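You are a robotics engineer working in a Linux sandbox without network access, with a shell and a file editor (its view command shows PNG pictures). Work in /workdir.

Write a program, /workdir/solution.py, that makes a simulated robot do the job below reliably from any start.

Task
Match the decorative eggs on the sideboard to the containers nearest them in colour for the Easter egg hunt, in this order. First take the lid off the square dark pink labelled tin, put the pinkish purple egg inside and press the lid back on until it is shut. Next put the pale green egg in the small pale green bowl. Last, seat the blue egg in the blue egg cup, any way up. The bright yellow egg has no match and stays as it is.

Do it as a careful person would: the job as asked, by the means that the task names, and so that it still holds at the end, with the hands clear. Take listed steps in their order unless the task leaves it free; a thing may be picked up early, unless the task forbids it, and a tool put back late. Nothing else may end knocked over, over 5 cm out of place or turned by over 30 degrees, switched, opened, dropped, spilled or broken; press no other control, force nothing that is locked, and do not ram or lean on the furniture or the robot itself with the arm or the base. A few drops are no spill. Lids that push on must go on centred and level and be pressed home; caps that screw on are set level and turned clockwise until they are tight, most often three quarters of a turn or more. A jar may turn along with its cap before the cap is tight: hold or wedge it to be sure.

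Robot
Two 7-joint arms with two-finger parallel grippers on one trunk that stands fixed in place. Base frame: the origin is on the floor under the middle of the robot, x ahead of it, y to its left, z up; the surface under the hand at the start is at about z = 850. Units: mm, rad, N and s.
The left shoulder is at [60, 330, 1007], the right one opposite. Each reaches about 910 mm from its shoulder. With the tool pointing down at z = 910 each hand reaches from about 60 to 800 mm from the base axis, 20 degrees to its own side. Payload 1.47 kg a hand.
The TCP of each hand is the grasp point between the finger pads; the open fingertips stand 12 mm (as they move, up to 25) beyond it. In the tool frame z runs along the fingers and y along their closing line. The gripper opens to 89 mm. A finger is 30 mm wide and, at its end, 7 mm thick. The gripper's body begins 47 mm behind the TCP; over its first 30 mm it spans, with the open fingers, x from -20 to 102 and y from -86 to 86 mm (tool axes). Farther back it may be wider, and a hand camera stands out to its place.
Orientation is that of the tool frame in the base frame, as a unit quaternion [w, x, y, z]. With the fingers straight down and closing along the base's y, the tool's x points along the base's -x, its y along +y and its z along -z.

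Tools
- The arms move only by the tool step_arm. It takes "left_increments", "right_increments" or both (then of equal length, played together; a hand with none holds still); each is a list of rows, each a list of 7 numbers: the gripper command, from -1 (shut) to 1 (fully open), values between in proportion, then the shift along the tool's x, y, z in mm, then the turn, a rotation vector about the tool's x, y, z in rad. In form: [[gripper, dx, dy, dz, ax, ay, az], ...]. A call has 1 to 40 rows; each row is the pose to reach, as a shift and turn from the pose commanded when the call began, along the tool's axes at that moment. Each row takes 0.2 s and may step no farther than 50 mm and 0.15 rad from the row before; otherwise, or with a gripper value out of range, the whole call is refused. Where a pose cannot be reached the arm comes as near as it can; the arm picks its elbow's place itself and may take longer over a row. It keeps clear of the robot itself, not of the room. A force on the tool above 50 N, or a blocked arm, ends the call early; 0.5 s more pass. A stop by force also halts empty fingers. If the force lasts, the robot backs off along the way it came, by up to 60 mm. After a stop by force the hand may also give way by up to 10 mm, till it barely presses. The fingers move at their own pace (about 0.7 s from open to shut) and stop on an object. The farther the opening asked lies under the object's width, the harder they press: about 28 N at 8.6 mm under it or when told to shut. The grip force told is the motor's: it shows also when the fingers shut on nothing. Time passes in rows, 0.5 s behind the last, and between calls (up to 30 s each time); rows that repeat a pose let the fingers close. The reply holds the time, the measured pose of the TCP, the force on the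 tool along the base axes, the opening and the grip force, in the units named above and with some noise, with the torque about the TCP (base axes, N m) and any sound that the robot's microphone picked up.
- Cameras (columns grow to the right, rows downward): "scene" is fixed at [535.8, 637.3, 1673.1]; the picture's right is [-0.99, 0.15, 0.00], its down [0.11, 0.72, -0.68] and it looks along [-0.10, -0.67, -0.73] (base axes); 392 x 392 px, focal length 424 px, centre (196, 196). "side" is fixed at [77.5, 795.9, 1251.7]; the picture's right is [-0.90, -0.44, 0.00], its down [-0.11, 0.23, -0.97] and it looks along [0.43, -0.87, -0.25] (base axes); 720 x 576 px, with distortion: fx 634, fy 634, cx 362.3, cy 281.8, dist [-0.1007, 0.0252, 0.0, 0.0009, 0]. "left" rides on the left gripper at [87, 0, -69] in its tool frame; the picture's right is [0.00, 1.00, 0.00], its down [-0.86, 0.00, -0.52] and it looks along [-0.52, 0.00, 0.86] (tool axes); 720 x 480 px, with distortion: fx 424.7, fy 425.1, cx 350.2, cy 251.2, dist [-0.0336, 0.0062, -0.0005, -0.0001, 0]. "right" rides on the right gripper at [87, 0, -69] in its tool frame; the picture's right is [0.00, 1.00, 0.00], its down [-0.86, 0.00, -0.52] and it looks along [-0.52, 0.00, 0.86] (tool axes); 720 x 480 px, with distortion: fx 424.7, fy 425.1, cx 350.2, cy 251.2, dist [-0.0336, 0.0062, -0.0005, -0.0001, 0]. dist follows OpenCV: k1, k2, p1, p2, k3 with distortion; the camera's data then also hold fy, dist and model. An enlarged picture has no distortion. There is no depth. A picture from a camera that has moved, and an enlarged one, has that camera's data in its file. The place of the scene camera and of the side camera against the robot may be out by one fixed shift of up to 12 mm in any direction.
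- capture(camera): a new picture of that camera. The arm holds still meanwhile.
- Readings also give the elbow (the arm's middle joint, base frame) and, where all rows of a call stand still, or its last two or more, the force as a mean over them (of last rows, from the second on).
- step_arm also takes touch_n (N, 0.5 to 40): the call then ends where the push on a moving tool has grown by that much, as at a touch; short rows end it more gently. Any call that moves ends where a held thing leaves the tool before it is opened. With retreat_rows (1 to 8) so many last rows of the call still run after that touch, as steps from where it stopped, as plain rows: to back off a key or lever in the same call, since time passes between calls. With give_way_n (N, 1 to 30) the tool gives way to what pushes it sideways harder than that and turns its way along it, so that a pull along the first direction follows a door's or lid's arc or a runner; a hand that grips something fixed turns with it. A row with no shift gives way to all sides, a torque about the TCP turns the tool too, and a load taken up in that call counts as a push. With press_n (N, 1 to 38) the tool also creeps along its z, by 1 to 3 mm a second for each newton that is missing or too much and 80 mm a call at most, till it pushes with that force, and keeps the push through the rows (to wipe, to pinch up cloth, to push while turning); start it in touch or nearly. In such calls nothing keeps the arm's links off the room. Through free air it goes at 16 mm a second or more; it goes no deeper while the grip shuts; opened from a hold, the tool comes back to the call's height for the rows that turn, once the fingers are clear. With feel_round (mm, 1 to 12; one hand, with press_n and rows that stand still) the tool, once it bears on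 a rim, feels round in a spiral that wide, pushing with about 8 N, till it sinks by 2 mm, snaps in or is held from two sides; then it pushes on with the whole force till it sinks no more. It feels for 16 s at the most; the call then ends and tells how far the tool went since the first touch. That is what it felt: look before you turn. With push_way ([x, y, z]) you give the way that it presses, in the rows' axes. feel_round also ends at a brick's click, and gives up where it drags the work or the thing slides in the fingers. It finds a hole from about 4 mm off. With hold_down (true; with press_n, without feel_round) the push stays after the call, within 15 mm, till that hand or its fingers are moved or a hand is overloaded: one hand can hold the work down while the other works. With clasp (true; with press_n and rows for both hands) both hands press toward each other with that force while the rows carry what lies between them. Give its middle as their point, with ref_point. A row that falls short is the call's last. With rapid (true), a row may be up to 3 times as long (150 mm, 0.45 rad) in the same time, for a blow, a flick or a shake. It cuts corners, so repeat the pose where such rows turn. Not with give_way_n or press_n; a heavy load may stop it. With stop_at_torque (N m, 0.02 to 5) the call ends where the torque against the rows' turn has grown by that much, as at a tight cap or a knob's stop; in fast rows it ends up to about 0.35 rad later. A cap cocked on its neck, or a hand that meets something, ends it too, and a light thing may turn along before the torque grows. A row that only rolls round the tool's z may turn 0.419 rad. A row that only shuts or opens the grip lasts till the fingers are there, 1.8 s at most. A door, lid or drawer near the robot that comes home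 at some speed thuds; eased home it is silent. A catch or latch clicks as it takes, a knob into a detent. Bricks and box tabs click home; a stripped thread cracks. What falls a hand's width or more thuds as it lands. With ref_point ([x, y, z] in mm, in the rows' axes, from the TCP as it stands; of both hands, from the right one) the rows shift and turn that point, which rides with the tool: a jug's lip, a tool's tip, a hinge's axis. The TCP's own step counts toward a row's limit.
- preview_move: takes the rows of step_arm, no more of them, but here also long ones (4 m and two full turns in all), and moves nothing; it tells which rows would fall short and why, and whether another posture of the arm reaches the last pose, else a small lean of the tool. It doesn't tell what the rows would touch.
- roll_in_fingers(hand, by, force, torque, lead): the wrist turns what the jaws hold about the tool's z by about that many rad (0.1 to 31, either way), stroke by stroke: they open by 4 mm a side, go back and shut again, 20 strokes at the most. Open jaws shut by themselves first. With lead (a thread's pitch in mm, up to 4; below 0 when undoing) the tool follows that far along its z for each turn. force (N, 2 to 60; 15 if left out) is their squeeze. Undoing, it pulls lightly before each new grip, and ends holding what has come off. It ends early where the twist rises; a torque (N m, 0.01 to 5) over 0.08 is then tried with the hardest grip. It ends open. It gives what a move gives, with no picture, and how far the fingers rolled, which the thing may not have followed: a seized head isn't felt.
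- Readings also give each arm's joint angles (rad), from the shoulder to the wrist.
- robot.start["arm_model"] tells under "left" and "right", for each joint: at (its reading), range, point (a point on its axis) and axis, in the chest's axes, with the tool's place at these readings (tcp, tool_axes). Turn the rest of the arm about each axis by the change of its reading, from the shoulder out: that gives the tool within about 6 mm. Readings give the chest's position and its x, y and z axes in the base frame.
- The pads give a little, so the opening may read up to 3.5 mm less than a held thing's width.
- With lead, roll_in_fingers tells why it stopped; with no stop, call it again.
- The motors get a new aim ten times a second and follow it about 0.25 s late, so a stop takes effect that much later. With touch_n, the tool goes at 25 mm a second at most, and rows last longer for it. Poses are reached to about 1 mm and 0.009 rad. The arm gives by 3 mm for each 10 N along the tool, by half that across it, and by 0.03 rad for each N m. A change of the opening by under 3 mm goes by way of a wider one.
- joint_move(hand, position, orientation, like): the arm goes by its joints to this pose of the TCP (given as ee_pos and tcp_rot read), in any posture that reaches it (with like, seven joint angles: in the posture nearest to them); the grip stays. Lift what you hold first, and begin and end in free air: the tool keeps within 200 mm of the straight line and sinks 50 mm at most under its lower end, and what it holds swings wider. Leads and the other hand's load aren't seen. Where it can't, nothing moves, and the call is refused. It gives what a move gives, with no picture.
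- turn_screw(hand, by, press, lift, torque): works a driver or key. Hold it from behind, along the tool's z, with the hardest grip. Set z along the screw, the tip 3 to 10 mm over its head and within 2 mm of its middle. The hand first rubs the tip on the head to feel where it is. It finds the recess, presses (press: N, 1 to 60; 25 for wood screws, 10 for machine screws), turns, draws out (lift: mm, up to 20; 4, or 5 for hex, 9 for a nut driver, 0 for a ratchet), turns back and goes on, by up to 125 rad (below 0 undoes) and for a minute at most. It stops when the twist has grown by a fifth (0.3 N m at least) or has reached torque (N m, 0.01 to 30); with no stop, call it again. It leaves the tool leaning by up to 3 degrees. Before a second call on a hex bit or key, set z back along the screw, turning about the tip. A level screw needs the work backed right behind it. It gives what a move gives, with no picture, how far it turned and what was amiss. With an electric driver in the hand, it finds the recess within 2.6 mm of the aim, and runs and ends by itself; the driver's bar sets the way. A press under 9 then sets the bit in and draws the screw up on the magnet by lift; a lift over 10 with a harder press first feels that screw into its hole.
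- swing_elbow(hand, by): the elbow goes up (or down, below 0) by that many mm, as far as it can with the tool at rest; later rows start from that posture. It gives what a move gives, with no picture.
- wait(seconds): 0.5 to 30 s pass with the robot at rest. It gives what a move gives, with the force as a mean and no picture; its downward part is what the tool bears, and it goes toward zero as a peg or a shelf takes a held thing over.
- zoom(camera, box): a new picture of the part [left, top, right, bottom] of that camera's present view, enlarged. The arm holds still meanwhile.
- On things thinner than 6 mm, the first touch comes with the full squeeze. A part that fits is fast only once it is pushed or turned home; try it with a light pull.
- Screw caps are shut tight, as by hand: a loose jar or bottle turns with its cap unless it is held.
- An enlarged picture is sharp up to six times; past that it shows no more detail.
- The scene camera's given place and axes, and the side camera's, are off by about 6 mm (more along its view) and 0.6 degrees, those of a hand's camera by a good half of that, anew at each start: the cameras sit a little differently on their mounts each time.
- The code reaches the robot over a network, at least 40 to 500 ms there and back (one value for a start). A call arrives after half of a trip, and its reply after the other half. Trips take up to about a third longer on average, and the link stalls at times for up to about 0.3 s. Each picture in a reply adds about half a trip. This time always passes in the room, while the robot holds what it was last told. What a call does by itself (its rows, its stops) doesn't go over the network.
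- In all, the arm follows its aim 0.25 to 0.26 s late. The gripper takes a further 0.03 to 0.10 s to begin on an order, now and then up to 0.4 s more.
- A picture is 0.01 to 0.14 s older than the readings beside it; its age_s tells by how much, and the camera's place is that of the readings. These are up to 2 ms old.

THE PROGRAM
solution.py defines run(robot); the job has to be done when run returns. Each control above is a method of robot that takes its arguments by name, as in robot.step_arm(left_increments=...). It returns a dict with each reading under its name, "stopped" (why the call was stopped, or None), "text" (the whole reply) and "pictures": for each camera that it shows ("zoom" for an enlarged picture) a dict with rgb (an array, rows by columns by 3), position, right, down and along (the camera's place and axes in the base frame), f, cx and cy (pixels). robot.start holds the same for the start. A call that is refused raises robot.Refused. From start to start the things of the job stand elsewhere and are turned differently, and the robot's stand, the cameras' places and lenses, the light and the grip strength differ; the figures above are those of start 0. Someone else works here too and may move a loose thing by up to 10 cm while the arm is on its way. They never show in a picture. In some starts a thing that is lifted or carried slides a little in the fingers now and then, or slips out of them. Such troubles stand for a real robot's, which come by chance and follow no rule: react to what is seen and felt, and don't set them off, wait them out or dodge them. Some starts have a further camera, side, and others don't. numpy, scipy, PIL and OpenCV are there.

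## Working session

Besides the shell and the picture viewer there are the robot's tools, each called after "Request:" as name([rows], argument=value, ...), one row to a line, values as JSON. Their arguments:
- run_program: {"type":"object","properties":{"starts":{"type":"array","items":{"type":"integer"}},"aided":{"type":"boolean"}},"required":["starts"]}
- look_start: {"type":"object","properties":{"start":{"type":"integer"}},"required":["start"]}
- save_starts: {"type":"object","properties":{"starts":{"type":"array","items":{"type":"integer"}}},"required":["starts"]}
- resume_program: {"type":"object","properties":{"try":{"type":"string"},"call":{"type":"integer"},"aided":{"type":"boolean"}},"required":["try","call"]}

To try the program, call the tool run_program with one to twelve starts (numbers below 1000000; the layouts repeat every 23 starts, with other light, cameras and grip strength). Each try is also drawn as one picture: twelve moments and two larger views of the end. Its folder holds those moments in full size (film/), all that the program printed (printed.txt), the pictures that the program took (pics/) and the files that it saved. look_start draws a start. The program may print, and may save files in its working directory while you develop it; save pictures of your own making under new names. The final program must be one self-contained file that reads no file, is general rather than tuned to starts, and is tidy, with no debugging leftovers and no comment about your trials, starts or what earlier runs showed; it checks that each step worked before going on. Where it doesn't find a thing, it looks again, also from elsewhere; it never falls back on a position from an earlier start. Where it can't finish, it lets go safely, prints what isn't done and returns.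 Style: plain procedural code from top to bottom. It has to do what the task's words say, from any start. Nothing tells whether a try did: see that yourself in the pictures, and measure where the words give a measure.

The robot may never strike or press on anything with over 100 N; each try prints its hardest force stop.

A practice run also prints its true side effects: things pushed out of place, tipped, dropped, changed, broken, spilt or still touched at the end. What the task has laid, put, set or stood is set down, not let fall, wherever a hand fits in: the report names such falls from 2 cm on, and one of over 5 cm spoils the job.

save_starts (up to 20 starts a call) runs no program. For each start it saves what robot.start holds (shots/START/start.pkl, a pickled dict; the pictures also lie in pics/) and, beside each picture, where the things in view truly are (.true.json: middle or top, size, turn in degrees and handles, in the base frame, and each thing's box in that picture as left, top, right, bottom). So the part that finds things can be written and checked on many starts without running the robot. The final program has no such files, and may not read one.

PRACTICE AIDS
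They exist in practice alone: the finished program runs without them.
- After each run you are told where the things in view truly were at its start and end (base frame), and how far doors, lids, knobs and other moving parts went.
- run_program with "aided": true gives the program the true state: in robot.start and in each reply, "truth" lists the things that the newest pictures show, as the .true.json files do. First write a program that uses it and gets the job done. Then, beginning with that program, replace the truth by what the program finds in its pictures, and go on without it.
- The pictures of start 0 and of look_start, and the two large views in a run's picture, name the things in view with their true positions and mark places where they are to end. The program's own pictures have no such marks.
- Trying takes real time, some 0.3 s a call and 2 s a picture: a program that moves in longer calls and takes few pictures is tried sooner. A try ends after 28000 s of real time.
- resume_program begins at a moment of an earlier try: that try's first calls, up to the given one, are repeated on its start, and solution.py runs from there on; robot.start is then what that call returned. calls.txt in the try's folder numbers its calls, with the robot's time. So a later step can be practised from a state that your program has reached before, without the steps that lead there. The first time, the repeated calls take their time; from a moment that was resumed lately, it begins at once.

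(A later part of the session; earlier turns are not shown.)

```bash
cd /workdir && cat src/2_vision.py
```

```text
# ---------------------------------------------------------------- seeing

LENS = np.array([86.6, 0.0, -68.6])
LENS_AXES = np.array([[0, 1, 0], [-0.8563, 0, -0.5165], [-0.5165, 0, 0.8563]])
MOUNT_PLAY = np.array([3.0, 3.0, 6.0, 0.005, 0.005, 0.005])
# Outline edges of a finger, as (x, y beyond the pad, z from the tip): from, to, number of samples.
FINGER_EDGES = [((15, 2, -1.3), (15, 6, -1.3), 6), ((10, 0, -1.3), (-11, 0, -1.3), 16),
                ((-14.3, 0, -5), (-14.3, 0, -22), 12), ((15, 7.6, -2), (15, 7.6, -10), 8),
                ((9, 13.1, -15), (9, 13.1, -30), 10)]

# Tint and warmth of each thing, how far they range, and the share of the thing that shows them at the least.
COLOURS = {"wood": (0.36, 0.83, 0.14, 0.36, 1), "wall": (0.1, -0.04, 0.09, 0.18, 1),
           "lamp": (0.06, 0.42, 0.17, 0.4, 0.6), "teapot": (0.02, 0.25, 0.1, 0.28, 0.7),
           "bowl": (-0.08, 0.14, 0.11, 0.28, 0.7), "cup": (0.06, -1.1, 0.4, 0.8, 0.08),
           "shut tin": (0.78, 0.5, 0.28, 0.55, 0.5), "lid": (0.78, 0.5, 0.28, 0.55, 0.5),
           "open tin": (0.15, 0.15, 0.25, 0.4, 0.6), "pink": (0.38, 0.05, 0.17, 0.3, 0.7),
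           "blue": (0.04, -0.12, 0.11, 0.3, 0.7), "green": (-0.05, 0.36, 0.11, 0.33, 0.7),
           "yellow": (-0.63, 1.2, 0.3, 0.6, 0.7)}
SEEN, FOUND = 0.5, 0.66
EDGE = 0.3
OUTLINE_STEP = 2.5
TRIALS = chance.normal(size=(1000, 6)) * chance.uniform(0.3, 1.1, (1000, 1))
HANDLE_SWEEP = round_piece([(120, 50), (125, 115)])
BALL = egg_piece(2, 2)[::3]


def straighten(picture):
    """The picture without lens distortion, and its centre."""
    centre = np.array([picture["cx"], picture["cy"]]) - 0.5
    matrices = [np.array([[picture["f"], 0, centre[0]], [0, fy, centre[1]], [0, 0, 1]])
                for fy in (picture.get("fy", picture["f"]), picture["f"])]
    distortion = np.array(picture.get("dist", np.zeros(5)), float)
    return cv2.undistort(np.ascontiguousarray(picture["rgb"]), matrices[0], distortion, None, matrices[1]), centre


def fit_mount(picture, opening):
    """Shift and turn of a hand camera on its mount, from the fingers' edges; and how well they fit."""
    rgb, centre = straighten(picture)
    image = np.log(cv2.GaussianBlur(rgb.astype(np.float32), (0, 0), 1.0) + 15)
    slopes = [cv2.Sobel(image, -1, 1 - k, k, ksize=1) / 2 for k in (0, 1)]
    finger = np.vstack([np.linspace(a, b, n) for a, b, n in FINGER_EDGES]) + [0, opening / 2, fingertip(opening)]
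    along = np.vstack([np.tile(np.subtract(b, a), (n, 1)) for a, b, n in FINGER_EDGES])
    points = (np.vstack([finger, finger * [1, -1, 1]]) - LENS) @ LENS_AXES.T
    along = np.vstack([along, along * [1, -1, 1]]) @ LENS_AXES.T

    def pixels(local, mount):
        local = (local - mount[:3]) @ turn(mount[3:])
        return centre + picture["f"] * local[:, :2] / local[:, 2:]

    mount = np.zeros(6)
    normals = (pixels(points + 0.01 * along, mount) - pixels(points, mount))[:, ::-1] * [1, -1]
    normals /= np.linalg.norm(normals, axis=1, keepdims=True)

    def contrast(where):
        dx, dy = (cv2.remap(slope, where.astype(np.float32), None, cv2.INTER_LINEAR) for slope in slopes)
        return np.linalg.norm(dx * normals[:, :1] + dy * normals[:, 1:], axis=-1)

    across = np.arange(-10, 10.1, 0.6)
    shifts = np.array(list(itertools.product(np.arange(-22, 22.1, 1.25), across, across)))[:, ::-1]
    scores = []
    for part in np.array_split(shifts, 10):
        local = points - part[:, None]
        scores.extend(np.minimum(contrast(centre + picture["f"] * local[..., :2] / local[..., 2:]), 0.04).mean(1))
    mount[:3] = shifts[np.argmax(scores)]
    for reach in (4, 3, 2, 2):
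        now = pixels(points, mount)
        offsets = np.arange(-reach, reach + 0.01, 0.1)
        strength = contrast(now + offsets[:, None, None] * normals)
        errors = offsets[strength.argmax(0)]
        weights = np.minimum(strength.max(0) / 0.05, 1) / (1 + (3 * errors / reach) ** 2)
        jacobian = np.column_stack([((pixels(points, mount + step) - now) * normals).sum(1) / step.sum()
                                    for step in np.diag(MOUNT_PLAY / 100)])
        stiffness = jacobian.T @ (jacobian * weights[:, None]) + np.diag(MOUNT_PLAY ** -2)
        mount = mount + np.linalg.solve(stiffness, jacobian.T @ (weights * errors) - mount / MOUNT_PLAY ** 2)
    return mount, weights.reshape(2, -1).mean(1).min()


def project(view, points):
    local = (points - view["position"]) @ view["axes"].T
    return view["centre"] + view["f"] * local[..., :2] / np.maximum(local[..., 2:], 10.0)


def sample(image, pixels, outside=0):
    """Values of an image at a table of pixels."""
    return cv2.remap(image, pixels.astype(np.float32), None, cv2.INTER_LINEAR, borderValue=outside)


def cover(view, pieces, grow=0):
    """A mask of what these convex pieces cover in the picture, grown by a few pixels."""
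    mask = np.zeros(view["rgb"].shape[:2], np.uint8)
    for piece in pieces:
        piece = piece[(piece - view["position"]) @ view["axes"][2] > 10]
        if len(piece):
            hull = cv2.convexHull(np.round(project(view, piece) * 16).astype(np.int32))
            cv2.fillConvexPoly(mask, hull, 1, shift=4)
    return cv2.dilate(mask, np.ones((2 * grow + 1, 2 * grow + 1), np.uint8))


def sort_colours(rgb):
    """Tint and warmth of each pixel, which don't depend on how bright the light is."""
    red, green, blue = cv2.split(np.log(cv2.GaussianBlur(rgb.astype(np.float32), (0, 0), 1.0) + 4))
    return cv2.merge([red + 0.8 * blue - 1.8 * green, red - blue])


def colour_cast(rgb):
    """A camera's colour cast, from the wood of the sideboard."""
    colours = sort_colours(rgb)
    wood = colours[(colours[..., 0] > 0.18) & (colours[..., 0] < 0.58) & (colours[..., 1] > 0.55)]
    return (np.median(wood, axis=0) - COLOURS["wood"][:2]).astype(np.float32) if len(wood) > 5000 else 0


def likeness(colours, name):
    """How much colours are like those of a thing, from 0 to 1."""
    tint, warmth, tint_range, warmth_range, _ = COLOURS[name]
    distance = np.hypot((colours[..., 0] - tint) / tint_range, (colours[..., 1] - warmth) / warmth_range)
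    return np.clip(2.5 - 2 * distance, 0, 1).astype(np.float32)


def make_view(hand, picture):
    """A hand camera's picture, ready for measuring: true camera pose, edges, colours and what the robot hides."""
    rgb, centre = straighten(picture)
    mount, axes = arms[hand]["mount"], np.array([picture["right"], picture["down"], picture["along"]], float)
    view = {"hand": hand, "rgb": rgb, "centre": centre, "f": picture["f"],
            "colours": sort_colours(rgb) - arms[hand]["cast"],
            "position": picture["position"] + mount[:3] @ axes, "axes": turn(mount[3:]).T @ axes,
            "shades": np.log(cv2.GaussianBlur(rgb.astype(np.float32), (0, 0), 0.8) + 12)}
    view["wood"] = likeness(view["colours"], "wood")
    view["tool"] = picture["position"] - axes.T @ LENS_AXES @ LENS, axes.T @ LENS_AXES
    tip, pad = fingertip(arms[hand]["opening"]), arms[hand]["opening"] / 2
    boxes = [list(itertools.product((-16, 16), (side * (pad + near), side * (pad + far)), (tip - back, tip - front)))
             for side in (-1, 1) for near, far, back, front in ((0, 8, 42, 0), (5, 15, 42, 10), (2, 45, 60, 38))]
    other = other_hand(hand)
    centres, radii, _ = arm_balls(other, posture(other)[None], arms[other]["opening"])
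    balls = [centre + (radius + 5) * BALL for centre, radius in zip(centres[0], radii)]
    view["robot"] = cover(view, [view["tool"][0] + np.array(box) @ view["tool"][1].T for box in boxes] + balls, 3)
    view["robot"][(rgb == 0).all(-1)] = 1
    return view


def outline(view, name, pose, hidden):
    """Points along the part of a thing's outline that is in view, its normals there, and how much of it that is."""
    rings = []
    for piece in pieces_at(name, pose):
        hull = cv2.convexHull(project(view, piece).astype(np.float32), returnPoints=False)[:, 0]
        rings.append(piece[np.append(hull, hull[0])])
    points, normals = [], []
    for ring in rings:
        legs = np.diff(project(view, ring), axis=0)
        lengths = np.append(0, np.cumsum(np.linalg.norm(legs, axis=1)))
        along = np.arange(0.1, min(lengths[-1], 20000), OUTLINE_STEP)
        points.append(np.column_stack([np.interp(along, lengths, column) for column in ring.T]))
        normals.append((legs[:, ::-1] * [1, -1] / np.diff(lengths)[:, None])[np.searchsorted(lengths, along) - 1])
    points, normals = np.vstack(points), np.vstack(normals)
    pixels, outer = project(view, points), np.ones(len(points), bool)
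    for ring in rings if len(rings) > 1 else ():
        corners = project(view, ring)
        legs, spokes = np.diff(corners, axis=0), (pixels + 1.5 * normals)[:, None] - corners[:-1]
        outer &= (legs[:, 0] * spokes[..., 1] - legs[:, 1] * spokes[..., 0] < 0).any(1)
    ahead = (points - view["position"]) @ view["axes"][2] > 20
    visible = np.flatnonzero(outer & ahead & (sample(hidden, pixels[None], 1)[0] == 0)) if ahead.any() else []
    some = visible[::1 + len(visible) // 120]
    return points[some], normals[some], len(visible) / np.clip(outer.sum(), 1, 500 / OUTLINE_STEP)


def edge_profiles(view, pixels, normals, reach):
    """Along each normal, in half pixels: how much it looks as if a thing ended there."""
    lines = pixels[:, None] + np.arange(-2 * reach - 8, 2 * reach + 9)[:, None] / 2 * normals[:, None]
    shades = cv2.remap(view["shades"], lines.astype(np.float32), None, cv2.INTER_LINEAR, borderMode=cv2.BORDER_REPLICATE)
    wood = sample(view["wood"], lines)
    contrast = np.linalg.norm(shades[:, 11:-5] - shades[:, 5:-11], axis=-1) ** 2
    return contrast / (contrast + EDGE ** 2) * (0.6 + 0.4 * wood[:, 16:]) * (1 - 0.6 * wood[:, :-16])


def fit(view, name, pose, freedoms, hidden, scales):
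    """Move a thing within its freedoms (rows of shift and turn) till its outline lies on the picture's edges."""
    amounts = np.zeros(len(freedoms))
    for scale in scales:
        now = displaced(pose, amounts @ freedoms)
        points, normals, _ = outline(view, name, now, hidden)
        if len(points) < 8:
            break
        pixels = project(view, points)
        moves = freedoms[:, None, :3] + np.cross(freedoms[:, None, 3:], points - now[0])
        slopes = 100 * ((project(view, points + moves / 100) - pixels) * normals).sum(-1)
        reach = int(np.clip(2 * scale * np.linalg.norm(slopes, axis=0).max(), 3, 90))
        profiles = cv2.GaussianBlur(edge_profiles(view, pixels, normals, reach), (0, 1), reach / 6)
        steps = scale * TRIALS[:, :len(freedoms)]
        columns = np.clip(np.round(2 * (steps @ slopes + reach)).astype(int), 0, 4 * reach)
        scores = profiles[np.arange(len(points)), columns].mean(1) - 0.002 * scale * ((amounts + steps) ** 2).sum(1)
        amounts = amounts + steps[np.argsort(-scores)[:8]].mean(0)
    return displaced(pose, amounts @ freedoms)


def edge_support(view, name, pose, hidden):
    """How well a thing's outline lies on edges (0 to 1), and the share of it that is in view."""
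    points, normals, share = outline(view, name, pose, hidden)
    if len(points) < 8:
        return 0.0, 0.0
    play = (3.0 if name in ("lamp", "teapot") else 0.8) * view["f"] / np.linalg.norm(pose[0] - view["position"])
    profiles = edge_profiles(view, project(view, points), normals, int(play + 0.9))
    return np.minimum(profiles.max(1) / 0.65, 1).mean() * 0.85 + 0.15 * profiles[:, profiles.shape[1] // 2].mean(), share


def colour_shares(view, name, pose, hidden):
    """How much of a thing's own colour shows in its place and how much wood; of a tin, at its top."""
    pieces = pieces_at(name, pose)
    if name in TINS:
        pieces = [pieces[0][pieces[0][:, 2] > pose[0][2] + TIN_HEIGHT]]
    colours = view["colours"][cover(view, pieces) > hidden][::3]
    if len(colours) < 25:
        return 0.0, 0.0
    return min(1.0, likeness(colours, name).mean() / COLOURS[name][4]), likeness(colours, "wood").mean()


def best_place(view, name, places, hidden, least_share):
    """Fit a thing from each of these places on; the first has the benefit of the doubt. Gives support and place."""
    size = np.ptp(SHAPES[name][0][:, 0]) / 7
    freedoms = np.array([[size, 0, 0, 0, 0, 0], [0, size, 0, 0, 0, 0], [0, 0, 0, 0, 0, 0.2]])
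    fits = []
    for k, place in enumerate(places):
        turns = name not in PROFILES and (name not in EGGS or place[4] > 1)
        pose = fit(view, name, pose_of(place), freedoms[:2 + turns], hidden, (1.2, 0.7, 0.3, 0.12, 0.06))
        support, share = edge_support(view, name, pose, hidden)
        yaw = np.arctan2(-pose[1][0, 1], pose[1][1, 1])
        fits.append((support * min(1, share / least_share) ** 2 + 0.01 * (k == 0), np.array([*pose[0], yaw, place[4]])))
    return max(fits, key=lambda entry: entry[0])


def match(view, name, places, hidden, least_share):
    """The place near these at which a thing matches the picture best, in outline and colour; and how well."""
    support, place = best_place(view, name, places, hidden, least_share)
    own, wood = colour_shares(view, name, pose_of(place), hidden)
    return support * own * np.clip(1.15 - 1.5 * wood, 0, 1), place


def likely_spots(view, name, hidden):
    """Where on the sideboard a thing may be, by colour alone."""
    shape = np.vstack(pieces_at(name, pose_of(resting_places(name, 0, 0)[0])))
    shape = shape[shape[:, 2] < TABLE + 150]
    spacing = min(np.ptp(shape[:, 0]), 100) / 6
    xs = np.arange(link["wall"] - TABLE_DEPTH, link["wall"] - 10, spacing)
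    ys = np.arange(-WORK_WIDTH / 2, WORK_WIDTH / 2, spacing)
    grid = np.stack(np.broadcast_arrays(xs[:, None], ys, 0), axis=-1)
    inner = 0.75 * shape[np.linspace(0, len(shape) - 1, 14).astype(int)] + 0.25 * shape.mean(0)
    evidence = (likeness(view["colours"], name) + 0.5 - 1.5 * view["wood"]) * (1 - hidden)
    evidence *= 0.5 + 0.5 * cover(view, [grid[::4, ::4].reshape(-1, 3) + TABLE * UP], 4)
    score = sum(sample(evidence, project(view, grid + point)) for point in inner) / len(inner)
    peaks = (score - 0.6 * cv2.blur(score, (13, 13))) * (score > 0.2)
    rows, columns = np.nonzero((peaks > 0.25) & (peaks == cv2.dilate(peaks, np.ones((7, 7)))))
    return [grid[rows[k], columns[k], :2] for k in np.argsort(-peaks[rows, columns])[:4]]


def load_pose(view):
    (position, rotation), (offset, axes) = view["tool"], arms[view["hand"]]["hold"]
    return position + rotation @ offset, rotation @ axes


def hidden_for(view, name):
    """What the robot, its load and the other things hide of a thing."""
    pieces = [piece for other, place in things.items() if other not in forms(name)
              for piece in pieces_at(other, pose_of(place))]
    if "teapot" in things and name != "teapot":
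        pieces.append(things["teapot"][:3] + HANDLE_SWEEP)
    if arms[view["hand"]]["load"]:
        pieces += pieces_at(arms[view["hand"]]["load"], load_pose(view))
    return view["robot"] | cover(view, pieces, 3)


def forms(name):
    return TINS if name in TINS else (name,)


def remember(name, place):
    for form in forms(name):
        things.pop(form, None)
    things[name] = place
    done.discard("lid" if name == "open tin" else name)


def recognise(view):
    """Bring the things' places up to date from a view. Gives the names of those that it shows."""
    seen = set()
    for name, place in list(things.items()):
        hidden = hidden_for(view, name)
        places = [place, *resting_places(name, *place[:2])] if name in EGGS else [place]
        if outline(view, name, pose_of(place), hidden)[2] > 0.15:
            quality, fitted = match(view, name, places, hidden, 0.45)
            if quality > SEEN:
                seen.add(name)
                things[name] = fitted
            elif colour_shares(view, name, pose_of(place), hidden)[1] > 0.5:
                del things[name]
    for name in SHAPES:
        if not (holder(name) or seen.intersection(forms(name))) and (name != "lid" or "open tin" in things):
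            hidden = hidden_for(view, name)
            finds = [match(view, name, resting_places(name, *spot), hidden, 0.4 if name == "lamp" else 0.7)
                     for spot in likely_spots(view, name, hidden)
                     if all(np.linalg.norm(spot - things[form][:2]) < 140 for form in forms(name) if form in things)]
            quality, place = max(finds, key=lambda entry: entry[0], default=(0, None))
            if quality > FOUND:
                remember(name, place)
                seen.add(name)
    return seen


def egg_inside(view, name):
    """Whether a view shows an egg in its container."""
    home = things[HOMES[name]]
    body = pieces_at(HOMES[name], pose_of(home))[-1]
    mouth, hidden = body[body[:, 2] > body[:, 2].max() - 1], view["robot"]
    if HOMES[name] == "cup":
        places = [np.array([*home[:2], TABLE + CUP_HEIGHT - 6, 0, tilt]) for tilt in (0, np.pi)]
    else:
        hidden = hidden | cv2.dilate(1 - cover(view, [mouth]), np.ones((9, 9), np.uint8))
        spots = [home[:2]] + [home[:2] + 18 * heading(home[3] + k * np.pi / 3)[:2] for k in range(6)]
        places = [place + [0, 0, BOWL_FLOOR, 0, 0] for spot in spots for place in resting_places(name, *spot)[:5]]
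    return match(view, name, places, hidden, 0.45)[0] > 0.42


def refit_load(view):
    """Follow a load that has slid or turned in the fingers."""
    hand, name = view["hand"], arms[view["hand"]]["load"]
    pose, hidden = load_pose(view), view["robot"] * (name == "lid")
    ways = np.kron(np.eye(2), view["tool"][1].T)[[0, 2, 4, 1, 3, 5]] * np.c_[[4, 3, 0.2, 1, 0.15, 0.15]]
    fits = [pose] + [fit(view, name, pose, freedoms, hidden, (1.5, 0.8, 0.4, 0.2, 0.08))
                     for freedoms in (ways[:1], ways[:6 if name in EGGS else 3])]
    supports = [edge_support(view, name, each, hidden)[0] - doubt for each, doubt in zip(fits, (0.03, 0, 0.06))]
    arms[hand]["hold"] = held_like(view["tool"], fits[np.argmax(supports)])


def find_wall(views):
    """The x at which the sideboard's wood ends at the wall, or None."""
    xs = np.arange(500.0, 1000.0, 2.0)
    points = np.stack(np.broadcast_arrays(xs[:, None], np.arange(-400.0, 400.0, 5.0), TABLE), axis=-1)
    votes = sum((sample(view["wood"], project(view, points - [10, 0, 0]))
                 * sample(likeness(view["colours"], "wall") * (1 - view["robot"]), project(view, points + [10, 0, 0]))).sum(1)
                for view in views)
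    return float(np.median(xs[votes > 0.7 * votes.max()])) if votes.max() >= 20 else None


def look(hand):
    """Take a picture with a hand's camera and learn from it where things are. Gives the view."""
    view = make_view(hand, link["robot"].capture(camera=hand)["pictures"][hand])
    if arms[hand]["load"]:
        refit_load(view)
    view["seen"] = recognise(view)
    return view
```

```bash
cd /workdir && cat src/3_motion.py
```

```text
# ---------------------------------------------------------------- planning

# Room that each thing takes up, as upright prisms: half width, corner radius, bottom, top.
BULK = {"lamp": [(90, 90, 0, 220), (135, 135, 215, 320), (122, 122, 320, 425)],
        "teapot": [(75, 75, 0, 150), (130, 130, 0, 120)], "bowl": [(70, 70, 0, 46)], "cup": [(26, 26, 0, 62)],
        "shut tin": [(41, 15, 0, 116)], "open tin": [(37, 12, 0, 113)], "lid": [(41, 15, 0, 18)],
        **{name: [(26, 26, -20, 26)] for name in EGGS}}
# Balls that fill the hand (x, y, z in the tool frame, radius) and a finger (y beyond the pad, z from the tip).
HAND_BALLS = [(0, -30, -71, 26), (0, 0, -71, 26), (0, 30, -71, 26), (0, -20, -105, 37), (0, 20, -105, 37),
              (0, -18, -138, 40), (0, 18, -138, 40), (-42, -12, -104, 22), (-42, 12, -104, 22),
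              (91, 0, -82, 23), (66, 0, -101, 12), (0, 0, -175, 44)]
FINGER_BALLS = [(-11, 3.5, -4, 5), (11, 3.5, -4, 5), (-11, 3.5, -20, 5), (11, 3.5, -20, 5), (0, 6, -18, 8),
                (0, 6, -34, 10), (0, 11, -48, 9), (0, 24, -59, 10), (0, 36, -73, 11)]
UPPER_ARM = 65.0
# Balls that fill the arm: joint, way along its axis, joint and way along that axis too, radius.
ARM_BALLS = [(6, -60, 6, 0, 45), (6, -115, 6, 0, 45), (5, 0, 5, -35, 50), (5, 0, 5, 35, 50),
             (4, -70, 5, -30, 50), (4, -70, 5, 30, 50), (4, -140, 5, 0, 58), (4, -205, 5, 0, 52), (4, -270, 5, 0, 55),
             (4, -335, 5, 0, 55), (3, 0, 3, -40, UPPER_ARM), (3, 0, 3, 40, UPPER_ARM),
             (2, -60, 2, 0, UPPER_ARM), (2, -140, 2, 0, UPPER_ARM)]
FINGER_MARGIN, HAND_MARGIN, ARM_MARGIN = 4.0, 7.0, 15.0
AMPLE = 3.0                       # so many margins of room are all that a move needs
WRIST, STRETCH = 247.0, 735.0     # the wrist's way behind the TCP, and its greatest way from the shoulder
POSTS = [(60, 330, 1007, 90), (60, -330, 1007, 90), (-110, 0, 1600, 100)]   # the robot's own: x, y, top, radius
WORK_WIDTH = 1300.0


def frame(azimuth, pitch):
    """Tool axes with the fingers towards the azimuth and pitched down (degrees); level, the camera is on top."""
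    ahead, pitch = heading(azimuth), np.radians(pitch)
    x, z = ahead * np.sin(pitch) + UP * np.cos(pitch), ahead * np.cos(pitch) - UP * np.sin(pitch)
    return np.column_stack([x, np.cross(z, x), z])


def other_hand(hand):
    return HANDS[1 - HANDS.index(hand)]


def posture(hand):
    return np.array(link["readings"][hand + "_joint angles"], float)


def tool_pose(hand):
    w, x, y, z = link["readings"][hand + "_tcp_rot"]
    return np.array(link["readings"][hand + "_ee_pos"], float), Rotation.from_quat([x, y, z, w]).as_matrix()


def kinematics(hand, postures):
    """For rows of joint angles: the tool's positions and axes, and each joint's point and axis."""
    model = arms[hand]["model"]
    rotation, shift = np.tile(np.eye(3), (len(postures), 1, 1)), model["chest"]
    points, axes = [], []
    for point, axis, angles in zip(model["point"], model["axis"], (postures - model["at"]).T):
        points.append(rotation @ point + shift)
        axes.append(rotation @ axis)
        rotation = rotation @ turn(angles[:, None] * axis)
        shift = points[-1] - rotation @ point
    return rotation @ model["tcp"] + shift, rotation @ model["tool_axes"].T, np.stack(points, 1), np.stack(axes, 1)


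def solve(hand, postures, positions, rotations, rounds):
    """Follow tool poses with the least joint motion. Gives the postures and their ease (1 is just enough)."""
    for _ in range(rounds):
        position, rotation, points, axes = kinematics(hand, postures)
        error = np.hstack([(positions - position) / 300,
                           Rotation.from_matrix(rotations @ rotation.transpose(0, 2, 1)).as_rotvec()])
        jacobian = np.concatenate([np.cross(axes, position[:, None] - points) / 300, axes], axis=2)
        square = jacobian.transpose(0, 2, 1) @ jacobian
        step = (jacobian @ np.linalg.solve(square + 1e-3 * np.eye(6), error[..., None]))[..., 0]
        postures = postures + step / np.maximum(1, 2 * abs(step).max(1, keepdims=True))
    low, high = arms[hand]["model"]["range"].T
    ease = np.minimum(np.minimum(postures - low, high - postures).min(1) / 0.12,
                      np.sqrt(abs(np.linalg.eigvalsh(square)[:, 0])) / 0.08)
    return postures, np.where(np.linalg.norm(error, axis=1) < 0.005, ease, -1.0)


def hand_balls(hand, positions, rotations, opening):
    """The hand and its load as balls: centres for each pose, radii and margins."""
    finger = np.array(FINGER_BALLS) + [0, opening / 2, fingertip(opening), 0]
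    local = np.vstack([HAND_BALLS, finger, finger * [1, -1, 1, 1]])
    if arms[hand]["load"]:
        corners = SHAPES[arms[hand]["load"]][0][::5] @ arms[hand]["hold"][1].T + arms[hand]["hold"][0]
        local = np.vstack([local, np.column_stack([corners, np.full(len(corners), 4.0)])])
    margins = np.where(np.arange(len(local)) < len(HAND_BALLS), HAND_MARGIN, FINGER_MARGIN)
    return positions[:, None] + local[:, :3] @ rotations.transpose(0, 2, 1), local[:, 3], margins


def arm_balls(hand, postures, opening):
    """The whole arm as balls: centres for each posture, radii and margins."""
    positions, rotations, points, axes = kinematics(hand, postures)
    sense = arms[hand]["model"]["sense"]
    arm = [points[:, a] + way * sense[a] * axes[:, a] + aside * axes[:, b] for a, way, b, aside, _ in ARM_BALLS]
    centres, radii, margins = hand_balls(hand, positions, rotations, opening)
    return (np.hstack([centres, np.stack(arm, 1)]), np.append(radii, np.array(ARM_BALLS)[:, 4]),
            np.append(margins, np.full(len(arm), ARM_MARGIN)))


def distance_to(name, place, points):
    """How far points are from the room that a thing takes up."""
    local = (points - place[:3]) @ turn(place[3] * UP)
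    gaps = []
    for half, corner, bottom, top in BULK[name]:
        aside = np.linalg.norm(np.maximum(abs(local[..., :2]) - (half - corner), 0), axis=-1) - corner
        above = np.maximum(bottom - local[..., 2], local[..., 2] - top)
        gaps.append(np.hypot(np.maximum(aside, 0), np.maximum(above, 0)) + np.minimum(np.maximum(aside, above), 0))
    return np.min(gaps, axis=0)


def clearance(hand, balls, touching=(), partner=None):
    """Room round each set of balls, in margins (1 is just enough). The fingers may be at what they are touching.

    The other arm counts as it stands, or in all the postures given as partner.
    """
    centres, radii, margins = balls
    gaps = np.minimum(link["wall"] - centres[..., 0], WORK_WIDTH / 2 - abs(centres[..., 1]))
    around = {"table": centres[..., 2] - TABLE, **{name: distance_to(name, things[name], centres) for name in things}}
    for name, gap in around.items():
        gaps = np.minimum(gaps, gap + 1000 * (name in touching) * (margins == FINGER_MARGIN))
    for x, y, top, radius in POSTS:
        gap = np.linalg.norm(np.minimum([x, y, top] - centres, [np.inf, np.inf, 0]), axis=-1) - radius
        gaps = np.minimum(gaps, gap + 1000 * (radii == UPPER_ARM))
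    other = other_hand(hand)
    theirs, sizes, _ = arm_balls(other, posture(other)[None] if partner is None else partner, arms[other]["opening"])
    for their in theirs:
        gaps = np.minimum(gaps, (cdist(centres.reshape(-1, 3), their) - sizes).min(1).reshape(gaps.shape))
    return ((gaps - radii) / margins).min(1)


def follow(hand, postures, start, end, opening, touching, partner=None):
    """Simulate straight moves between poses. Gives the last postures and the least ease or clearance."""
    (positions, rotations), least = start, np.inf
    turns = Rotation.from_matrix(rotations.transpose(0, 2, 1) @ end[1]).as_rotvec()
    count = 2 + int(max(np.linalg.norm(end[0] - positions, axis=1).max() / 30, abs(turns).max() / 0.15))
    for share in np.linspace(0, 1, count):
        postures, ease = solve(hand, postures, positions + share * (end[0] - positions),
                               rotations @ turn(share * turns), 4)
        room = clearance(hand, arm_balls(hand, postures, opening), touching, partner)
        least = np.minimum(least, np.minimum(ease, room))
    return postures, least


def rank(hand, options, opening, touching=(), partner=None):
    """Rank options (hover pose, end pose, cost), best first: index, hover posture, end posture, worth."""
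    if not options:
        return []
    hovers, ends = ([np.array([option[k][part] for option in options]) for part in (0, 1)] for k in (0, 1))
    costs, model = np.array([option[2] for option in options]), arms[hand]["model"]
    room = np.minimum(*(clearance(hand, hand_balls(hand, *poses, opening), touching, partner) for poses in (hovers, ends)))
    stretch = np.linalg.norm(ends[0] - WRIST * ends[1][..., 2] - model["point"][0] - model["chest"], axis=1)
    room = np.minimum(room, (STRETCH - stretch) / 15)
    seeds = chance.uniform(-1, 1, (30, 7)) * [1.1, 0.8, 1.5, 0.7, 2.8, 1.4, 3]
    seeds = np.vstack([posture(hand), seeds + [0.7, 0, 0, 1.6, 0, 0.9, 0]])
    order = [k for k in np.argsort(costs - np.minimum(room, AMPLE)) if room[k] >= 1]
    ranked = []
    while order and not ranked:
        index, order = np.repeat(order[:40], len(seeds)), order[40:]
        goals = [part[index] for part in ends]
        postures = solve(hand, np.tile(seeds, (len(index) // len(seeds), 1)), *goals, 22)[0]
        postures, ease = solve(hand, wrap(postures), *goals, 1)
        keep = (ease >= 1) & (abs(postures[:, 2]) < 2.2)
        if not keep.any():
            continue
        index, postures = index[keep], postures[keep]
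        firsts, least = follow(hand, postures, [part[index] for part in ends], [part[index] for part in hovers],
                               opening, touching, partner)
        worth = np.minimum(least, AMPLE) - costs[index] - 0.1 * np.linalg.norm(firsts - posture(hand), axis=1)
        for k in np.argsort(-worth):
            alike = [abs(entry[1] - firsts[k]).max() < 1 for entry in ranked if entry[0] == index[k]]
            if least[k] >= 1 and len(alike) < 2 and not any(alike):
                ranked.append((index[k], firsts[k], postures[k], worth[k]))
    return ranked


def rank_with_sequel(ranked, sequel):
    """Rank anew by what can follow: the sequel of an entry gives the ranked options of the next move."""
    pairs = list(itertools.islice(((entry, after) for entry in ranked for after in sequel(entry)[:1]), 8))
    return sorted([(*entry[:3], entry[3] + after[3]) for entry, after in pairs], key=lambda entry: -entry[3])


def route(hand, goal):
    """Postures that lead to the goal with room to spare, or None. A load is kept low."""
    here, opening, (low, high) = posture(hand), arms[hand]["opening"], arms[hand]["model"]["range"].T
    drift = [-60, 60 * SIDES[hand], 140]
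    shares = np.clip(chance.uniform(-0.4, 1.4, (160, 1)), 0, 1)
    sizes = chance.uniform(0.1, 1, shares.shape)
    bases, ends = here + shares * (goal - here), kinematics(hand, np.array([here, goal]))[0]
    positions = ends[0] + shares * (ends[1] - ends[0]) + sizes * chance.normal(drift, 110, (len(shares), 3))
    nodes = solve(hand, bases, positions, kinematics(hand, bases)[1], 10)[0]
    nodes = np.clip(nodes + sizes ** 2 * chance.normal(0, 0.15, nodes.shape), low + 0.1, high - 0.1)
    nodes = np.vstack([here, goal, nodes[clearance(hand, arm_balls(hand, nodes, opening)) >= AMPLE]])
    heights = (kinematics(hand, nodes)[0][:, 2] - TABLE) / (200 if arms[hand]["load"] else 2000)
    costs = cdist(nodes, nodes, "chebyshev") + 0.5 + heights + heights[:, None]
    checked = set()
    while len(checked) < 500:
        distances, before = dijkstra(costs, indices=0, return_predecessors=True)
        if distances[1] > 1000:
            break
        chain = [1]
        while chain[0]:
            chain.insert(0, before[chain[0]])
        fresh = [leg for leg in zip(chain, chain[1:]) if leg not in checked]
        if not fresh:
            return nodes[chain]
        for a, b in fresh:
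            checked.update([(a, b), (b, a)])
            way = np.linspace(nodes[a], nodes[b], 4 + int(abs(nodes[a] - nodes[b]).max() / 0.03))
            room = clearance(hand, arm_balls(hand, way, opening))
            wanted = min(AMPLE + 1, room[0], room[-1])
            blocked = room.min() < min(2.0, 0.8 * wanted, wanted - 0.1)
            costs[a, b] = costs[b, a] = costs[a, b] + (1000 if blocked else max(0, wanted - room.min()))
    return None


# ---------------------------------------------------------------- moving

def note(reply, hand, aim):
    """Keep a move's readings and the pose now commanded; notice a load that has left the fingers."""
    link["readings"] = reply
    arms[hand]["aim"] = tool_pose(hand) if reply["stopped"] else aim
    for each in HANDS:
        load = arms[each]["load"]
        if load and reply[each + "_gripper_width"] < arms[each]["opening"] - 6:
            arms[each]["load"] = None
            raise Trouble(f"the {title(load)} has slipped out of the fingers")
    return reply["stopped"]


def step(hand, rows, aim, **options):
    rows = [[arms[hand]["command"], *map(float, row)] for row in rows]
    return note(link["robot"].step_arm(**{hand + "_increments": rows}, **options), hand, aim)


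def set_fingers(hand, opening):
    """Ask for an opening; gives the opening that the fingers reach."""
    arms[hand]["load"], arms[hand]["command"] = None, float(np.clip(2 * opening / OPEN - 1, -1, 1))
    step(hand, np.zeros((3, 6)), arms[hand]["aim"])
    arms[hand]["opening"] = link["readings"][hand + "_gripper_width"]
    return arms[hand]["opening"]


def burden(hand):
    """The weight that a hand bears."""
    step(hand, np.zeros((8, 6)), arms[hand]["aim"])
    return -link["readings"][hand + "_contact_force"][2]


def glide(hand, position, rotation, pace=25.0, touch=None):
    """Move straight to a pose, easing in and out. Gives True where a touch ended the move early."""
    here, axes = arms[hand]["aim"]
    move = np.concatenate([axes.T @ (position - here), Rotation.from_matrix(axes.T @ rotation).as_rotvec()])
    count = int(np.clip(1.6 * max(np.linalg.norm(move[:3]) / pace, np.linalg.norm(move[3:]) / 0.12) + 1, 2, 38))
    shares = 0.5 - 0.5 * np.cos(np.pi * np.minimum(np.arange(1, count + 2) / count, 1))
    if step(hand, shares[:, None] * move, (position, rotation), **({"touch_n": touch} if touch else {})):
        if touch:
            return True
        raise Trouble(f"the {hand} hand was stopped on its way")
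    if np.linalg.norm(tool_pose(hand)[0] - position) > 5 + 0.4 * (touch or 0):
        raise Trouble(f"the {hand} hand fell short of its aim")
    return False


def shift(hand, offset, **options):
    position, rotation = arms[hand]["aim"]
    return glide(hand, position + offset, rotation, **options)


def withdraw(hand):
    """Take a hand back along the way by which it went in."""
    while arms[hand]["way out"]:
        glide(hand, *arms[hand]["way out"].pop())


def hop(hand, start, end):
    """Go a short way by the joints; what they refuse is done in halves, and at last in a straight line."""
    position, rotation = (part[0] for part in kinematics(hand, end[None])[:2])
    x, y, z, w = Rotation.from_matrix(rotation).as_quat().tolist()
    try:
        reply = link["robot"].joint_move(hand=hand, position=position.tolist(), orientation=[w, x, y, z], like=end.tolist())
    except link["robot"].Refused:
        if abs(end - start).max() > 0.3:
            hop(hand, start, (start + end) / 2)
            hop(hand, (start + end) / 2, end)
        else:
            glide(hand, position, rotation)
        return
    if note(reply, hand, (position, rotation)) or abs(posture(hand) - end).max() > 0.3:
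        raise Trouble(f"the {hand} arm did not follow its route")


def travel(hand, ranked):
    """Go to the hover posture of the best ranked option that has a route; gives the option's index."""
    for index, goal, _, _ in ranked[:8]:
        chain = route(hand, goal)
        if chain is not None:
            for start, end in zip(chain, chain[1:]):
                stops = np.linspace(start, end, 2 + int(abs(end - start)[:6].max() / 0.7))
                for leg in zip(stops, stops[1:]):
                    hop(hand, *leg)
            return index
    raise NoWay(f"the {hand} arm has no free way")
```

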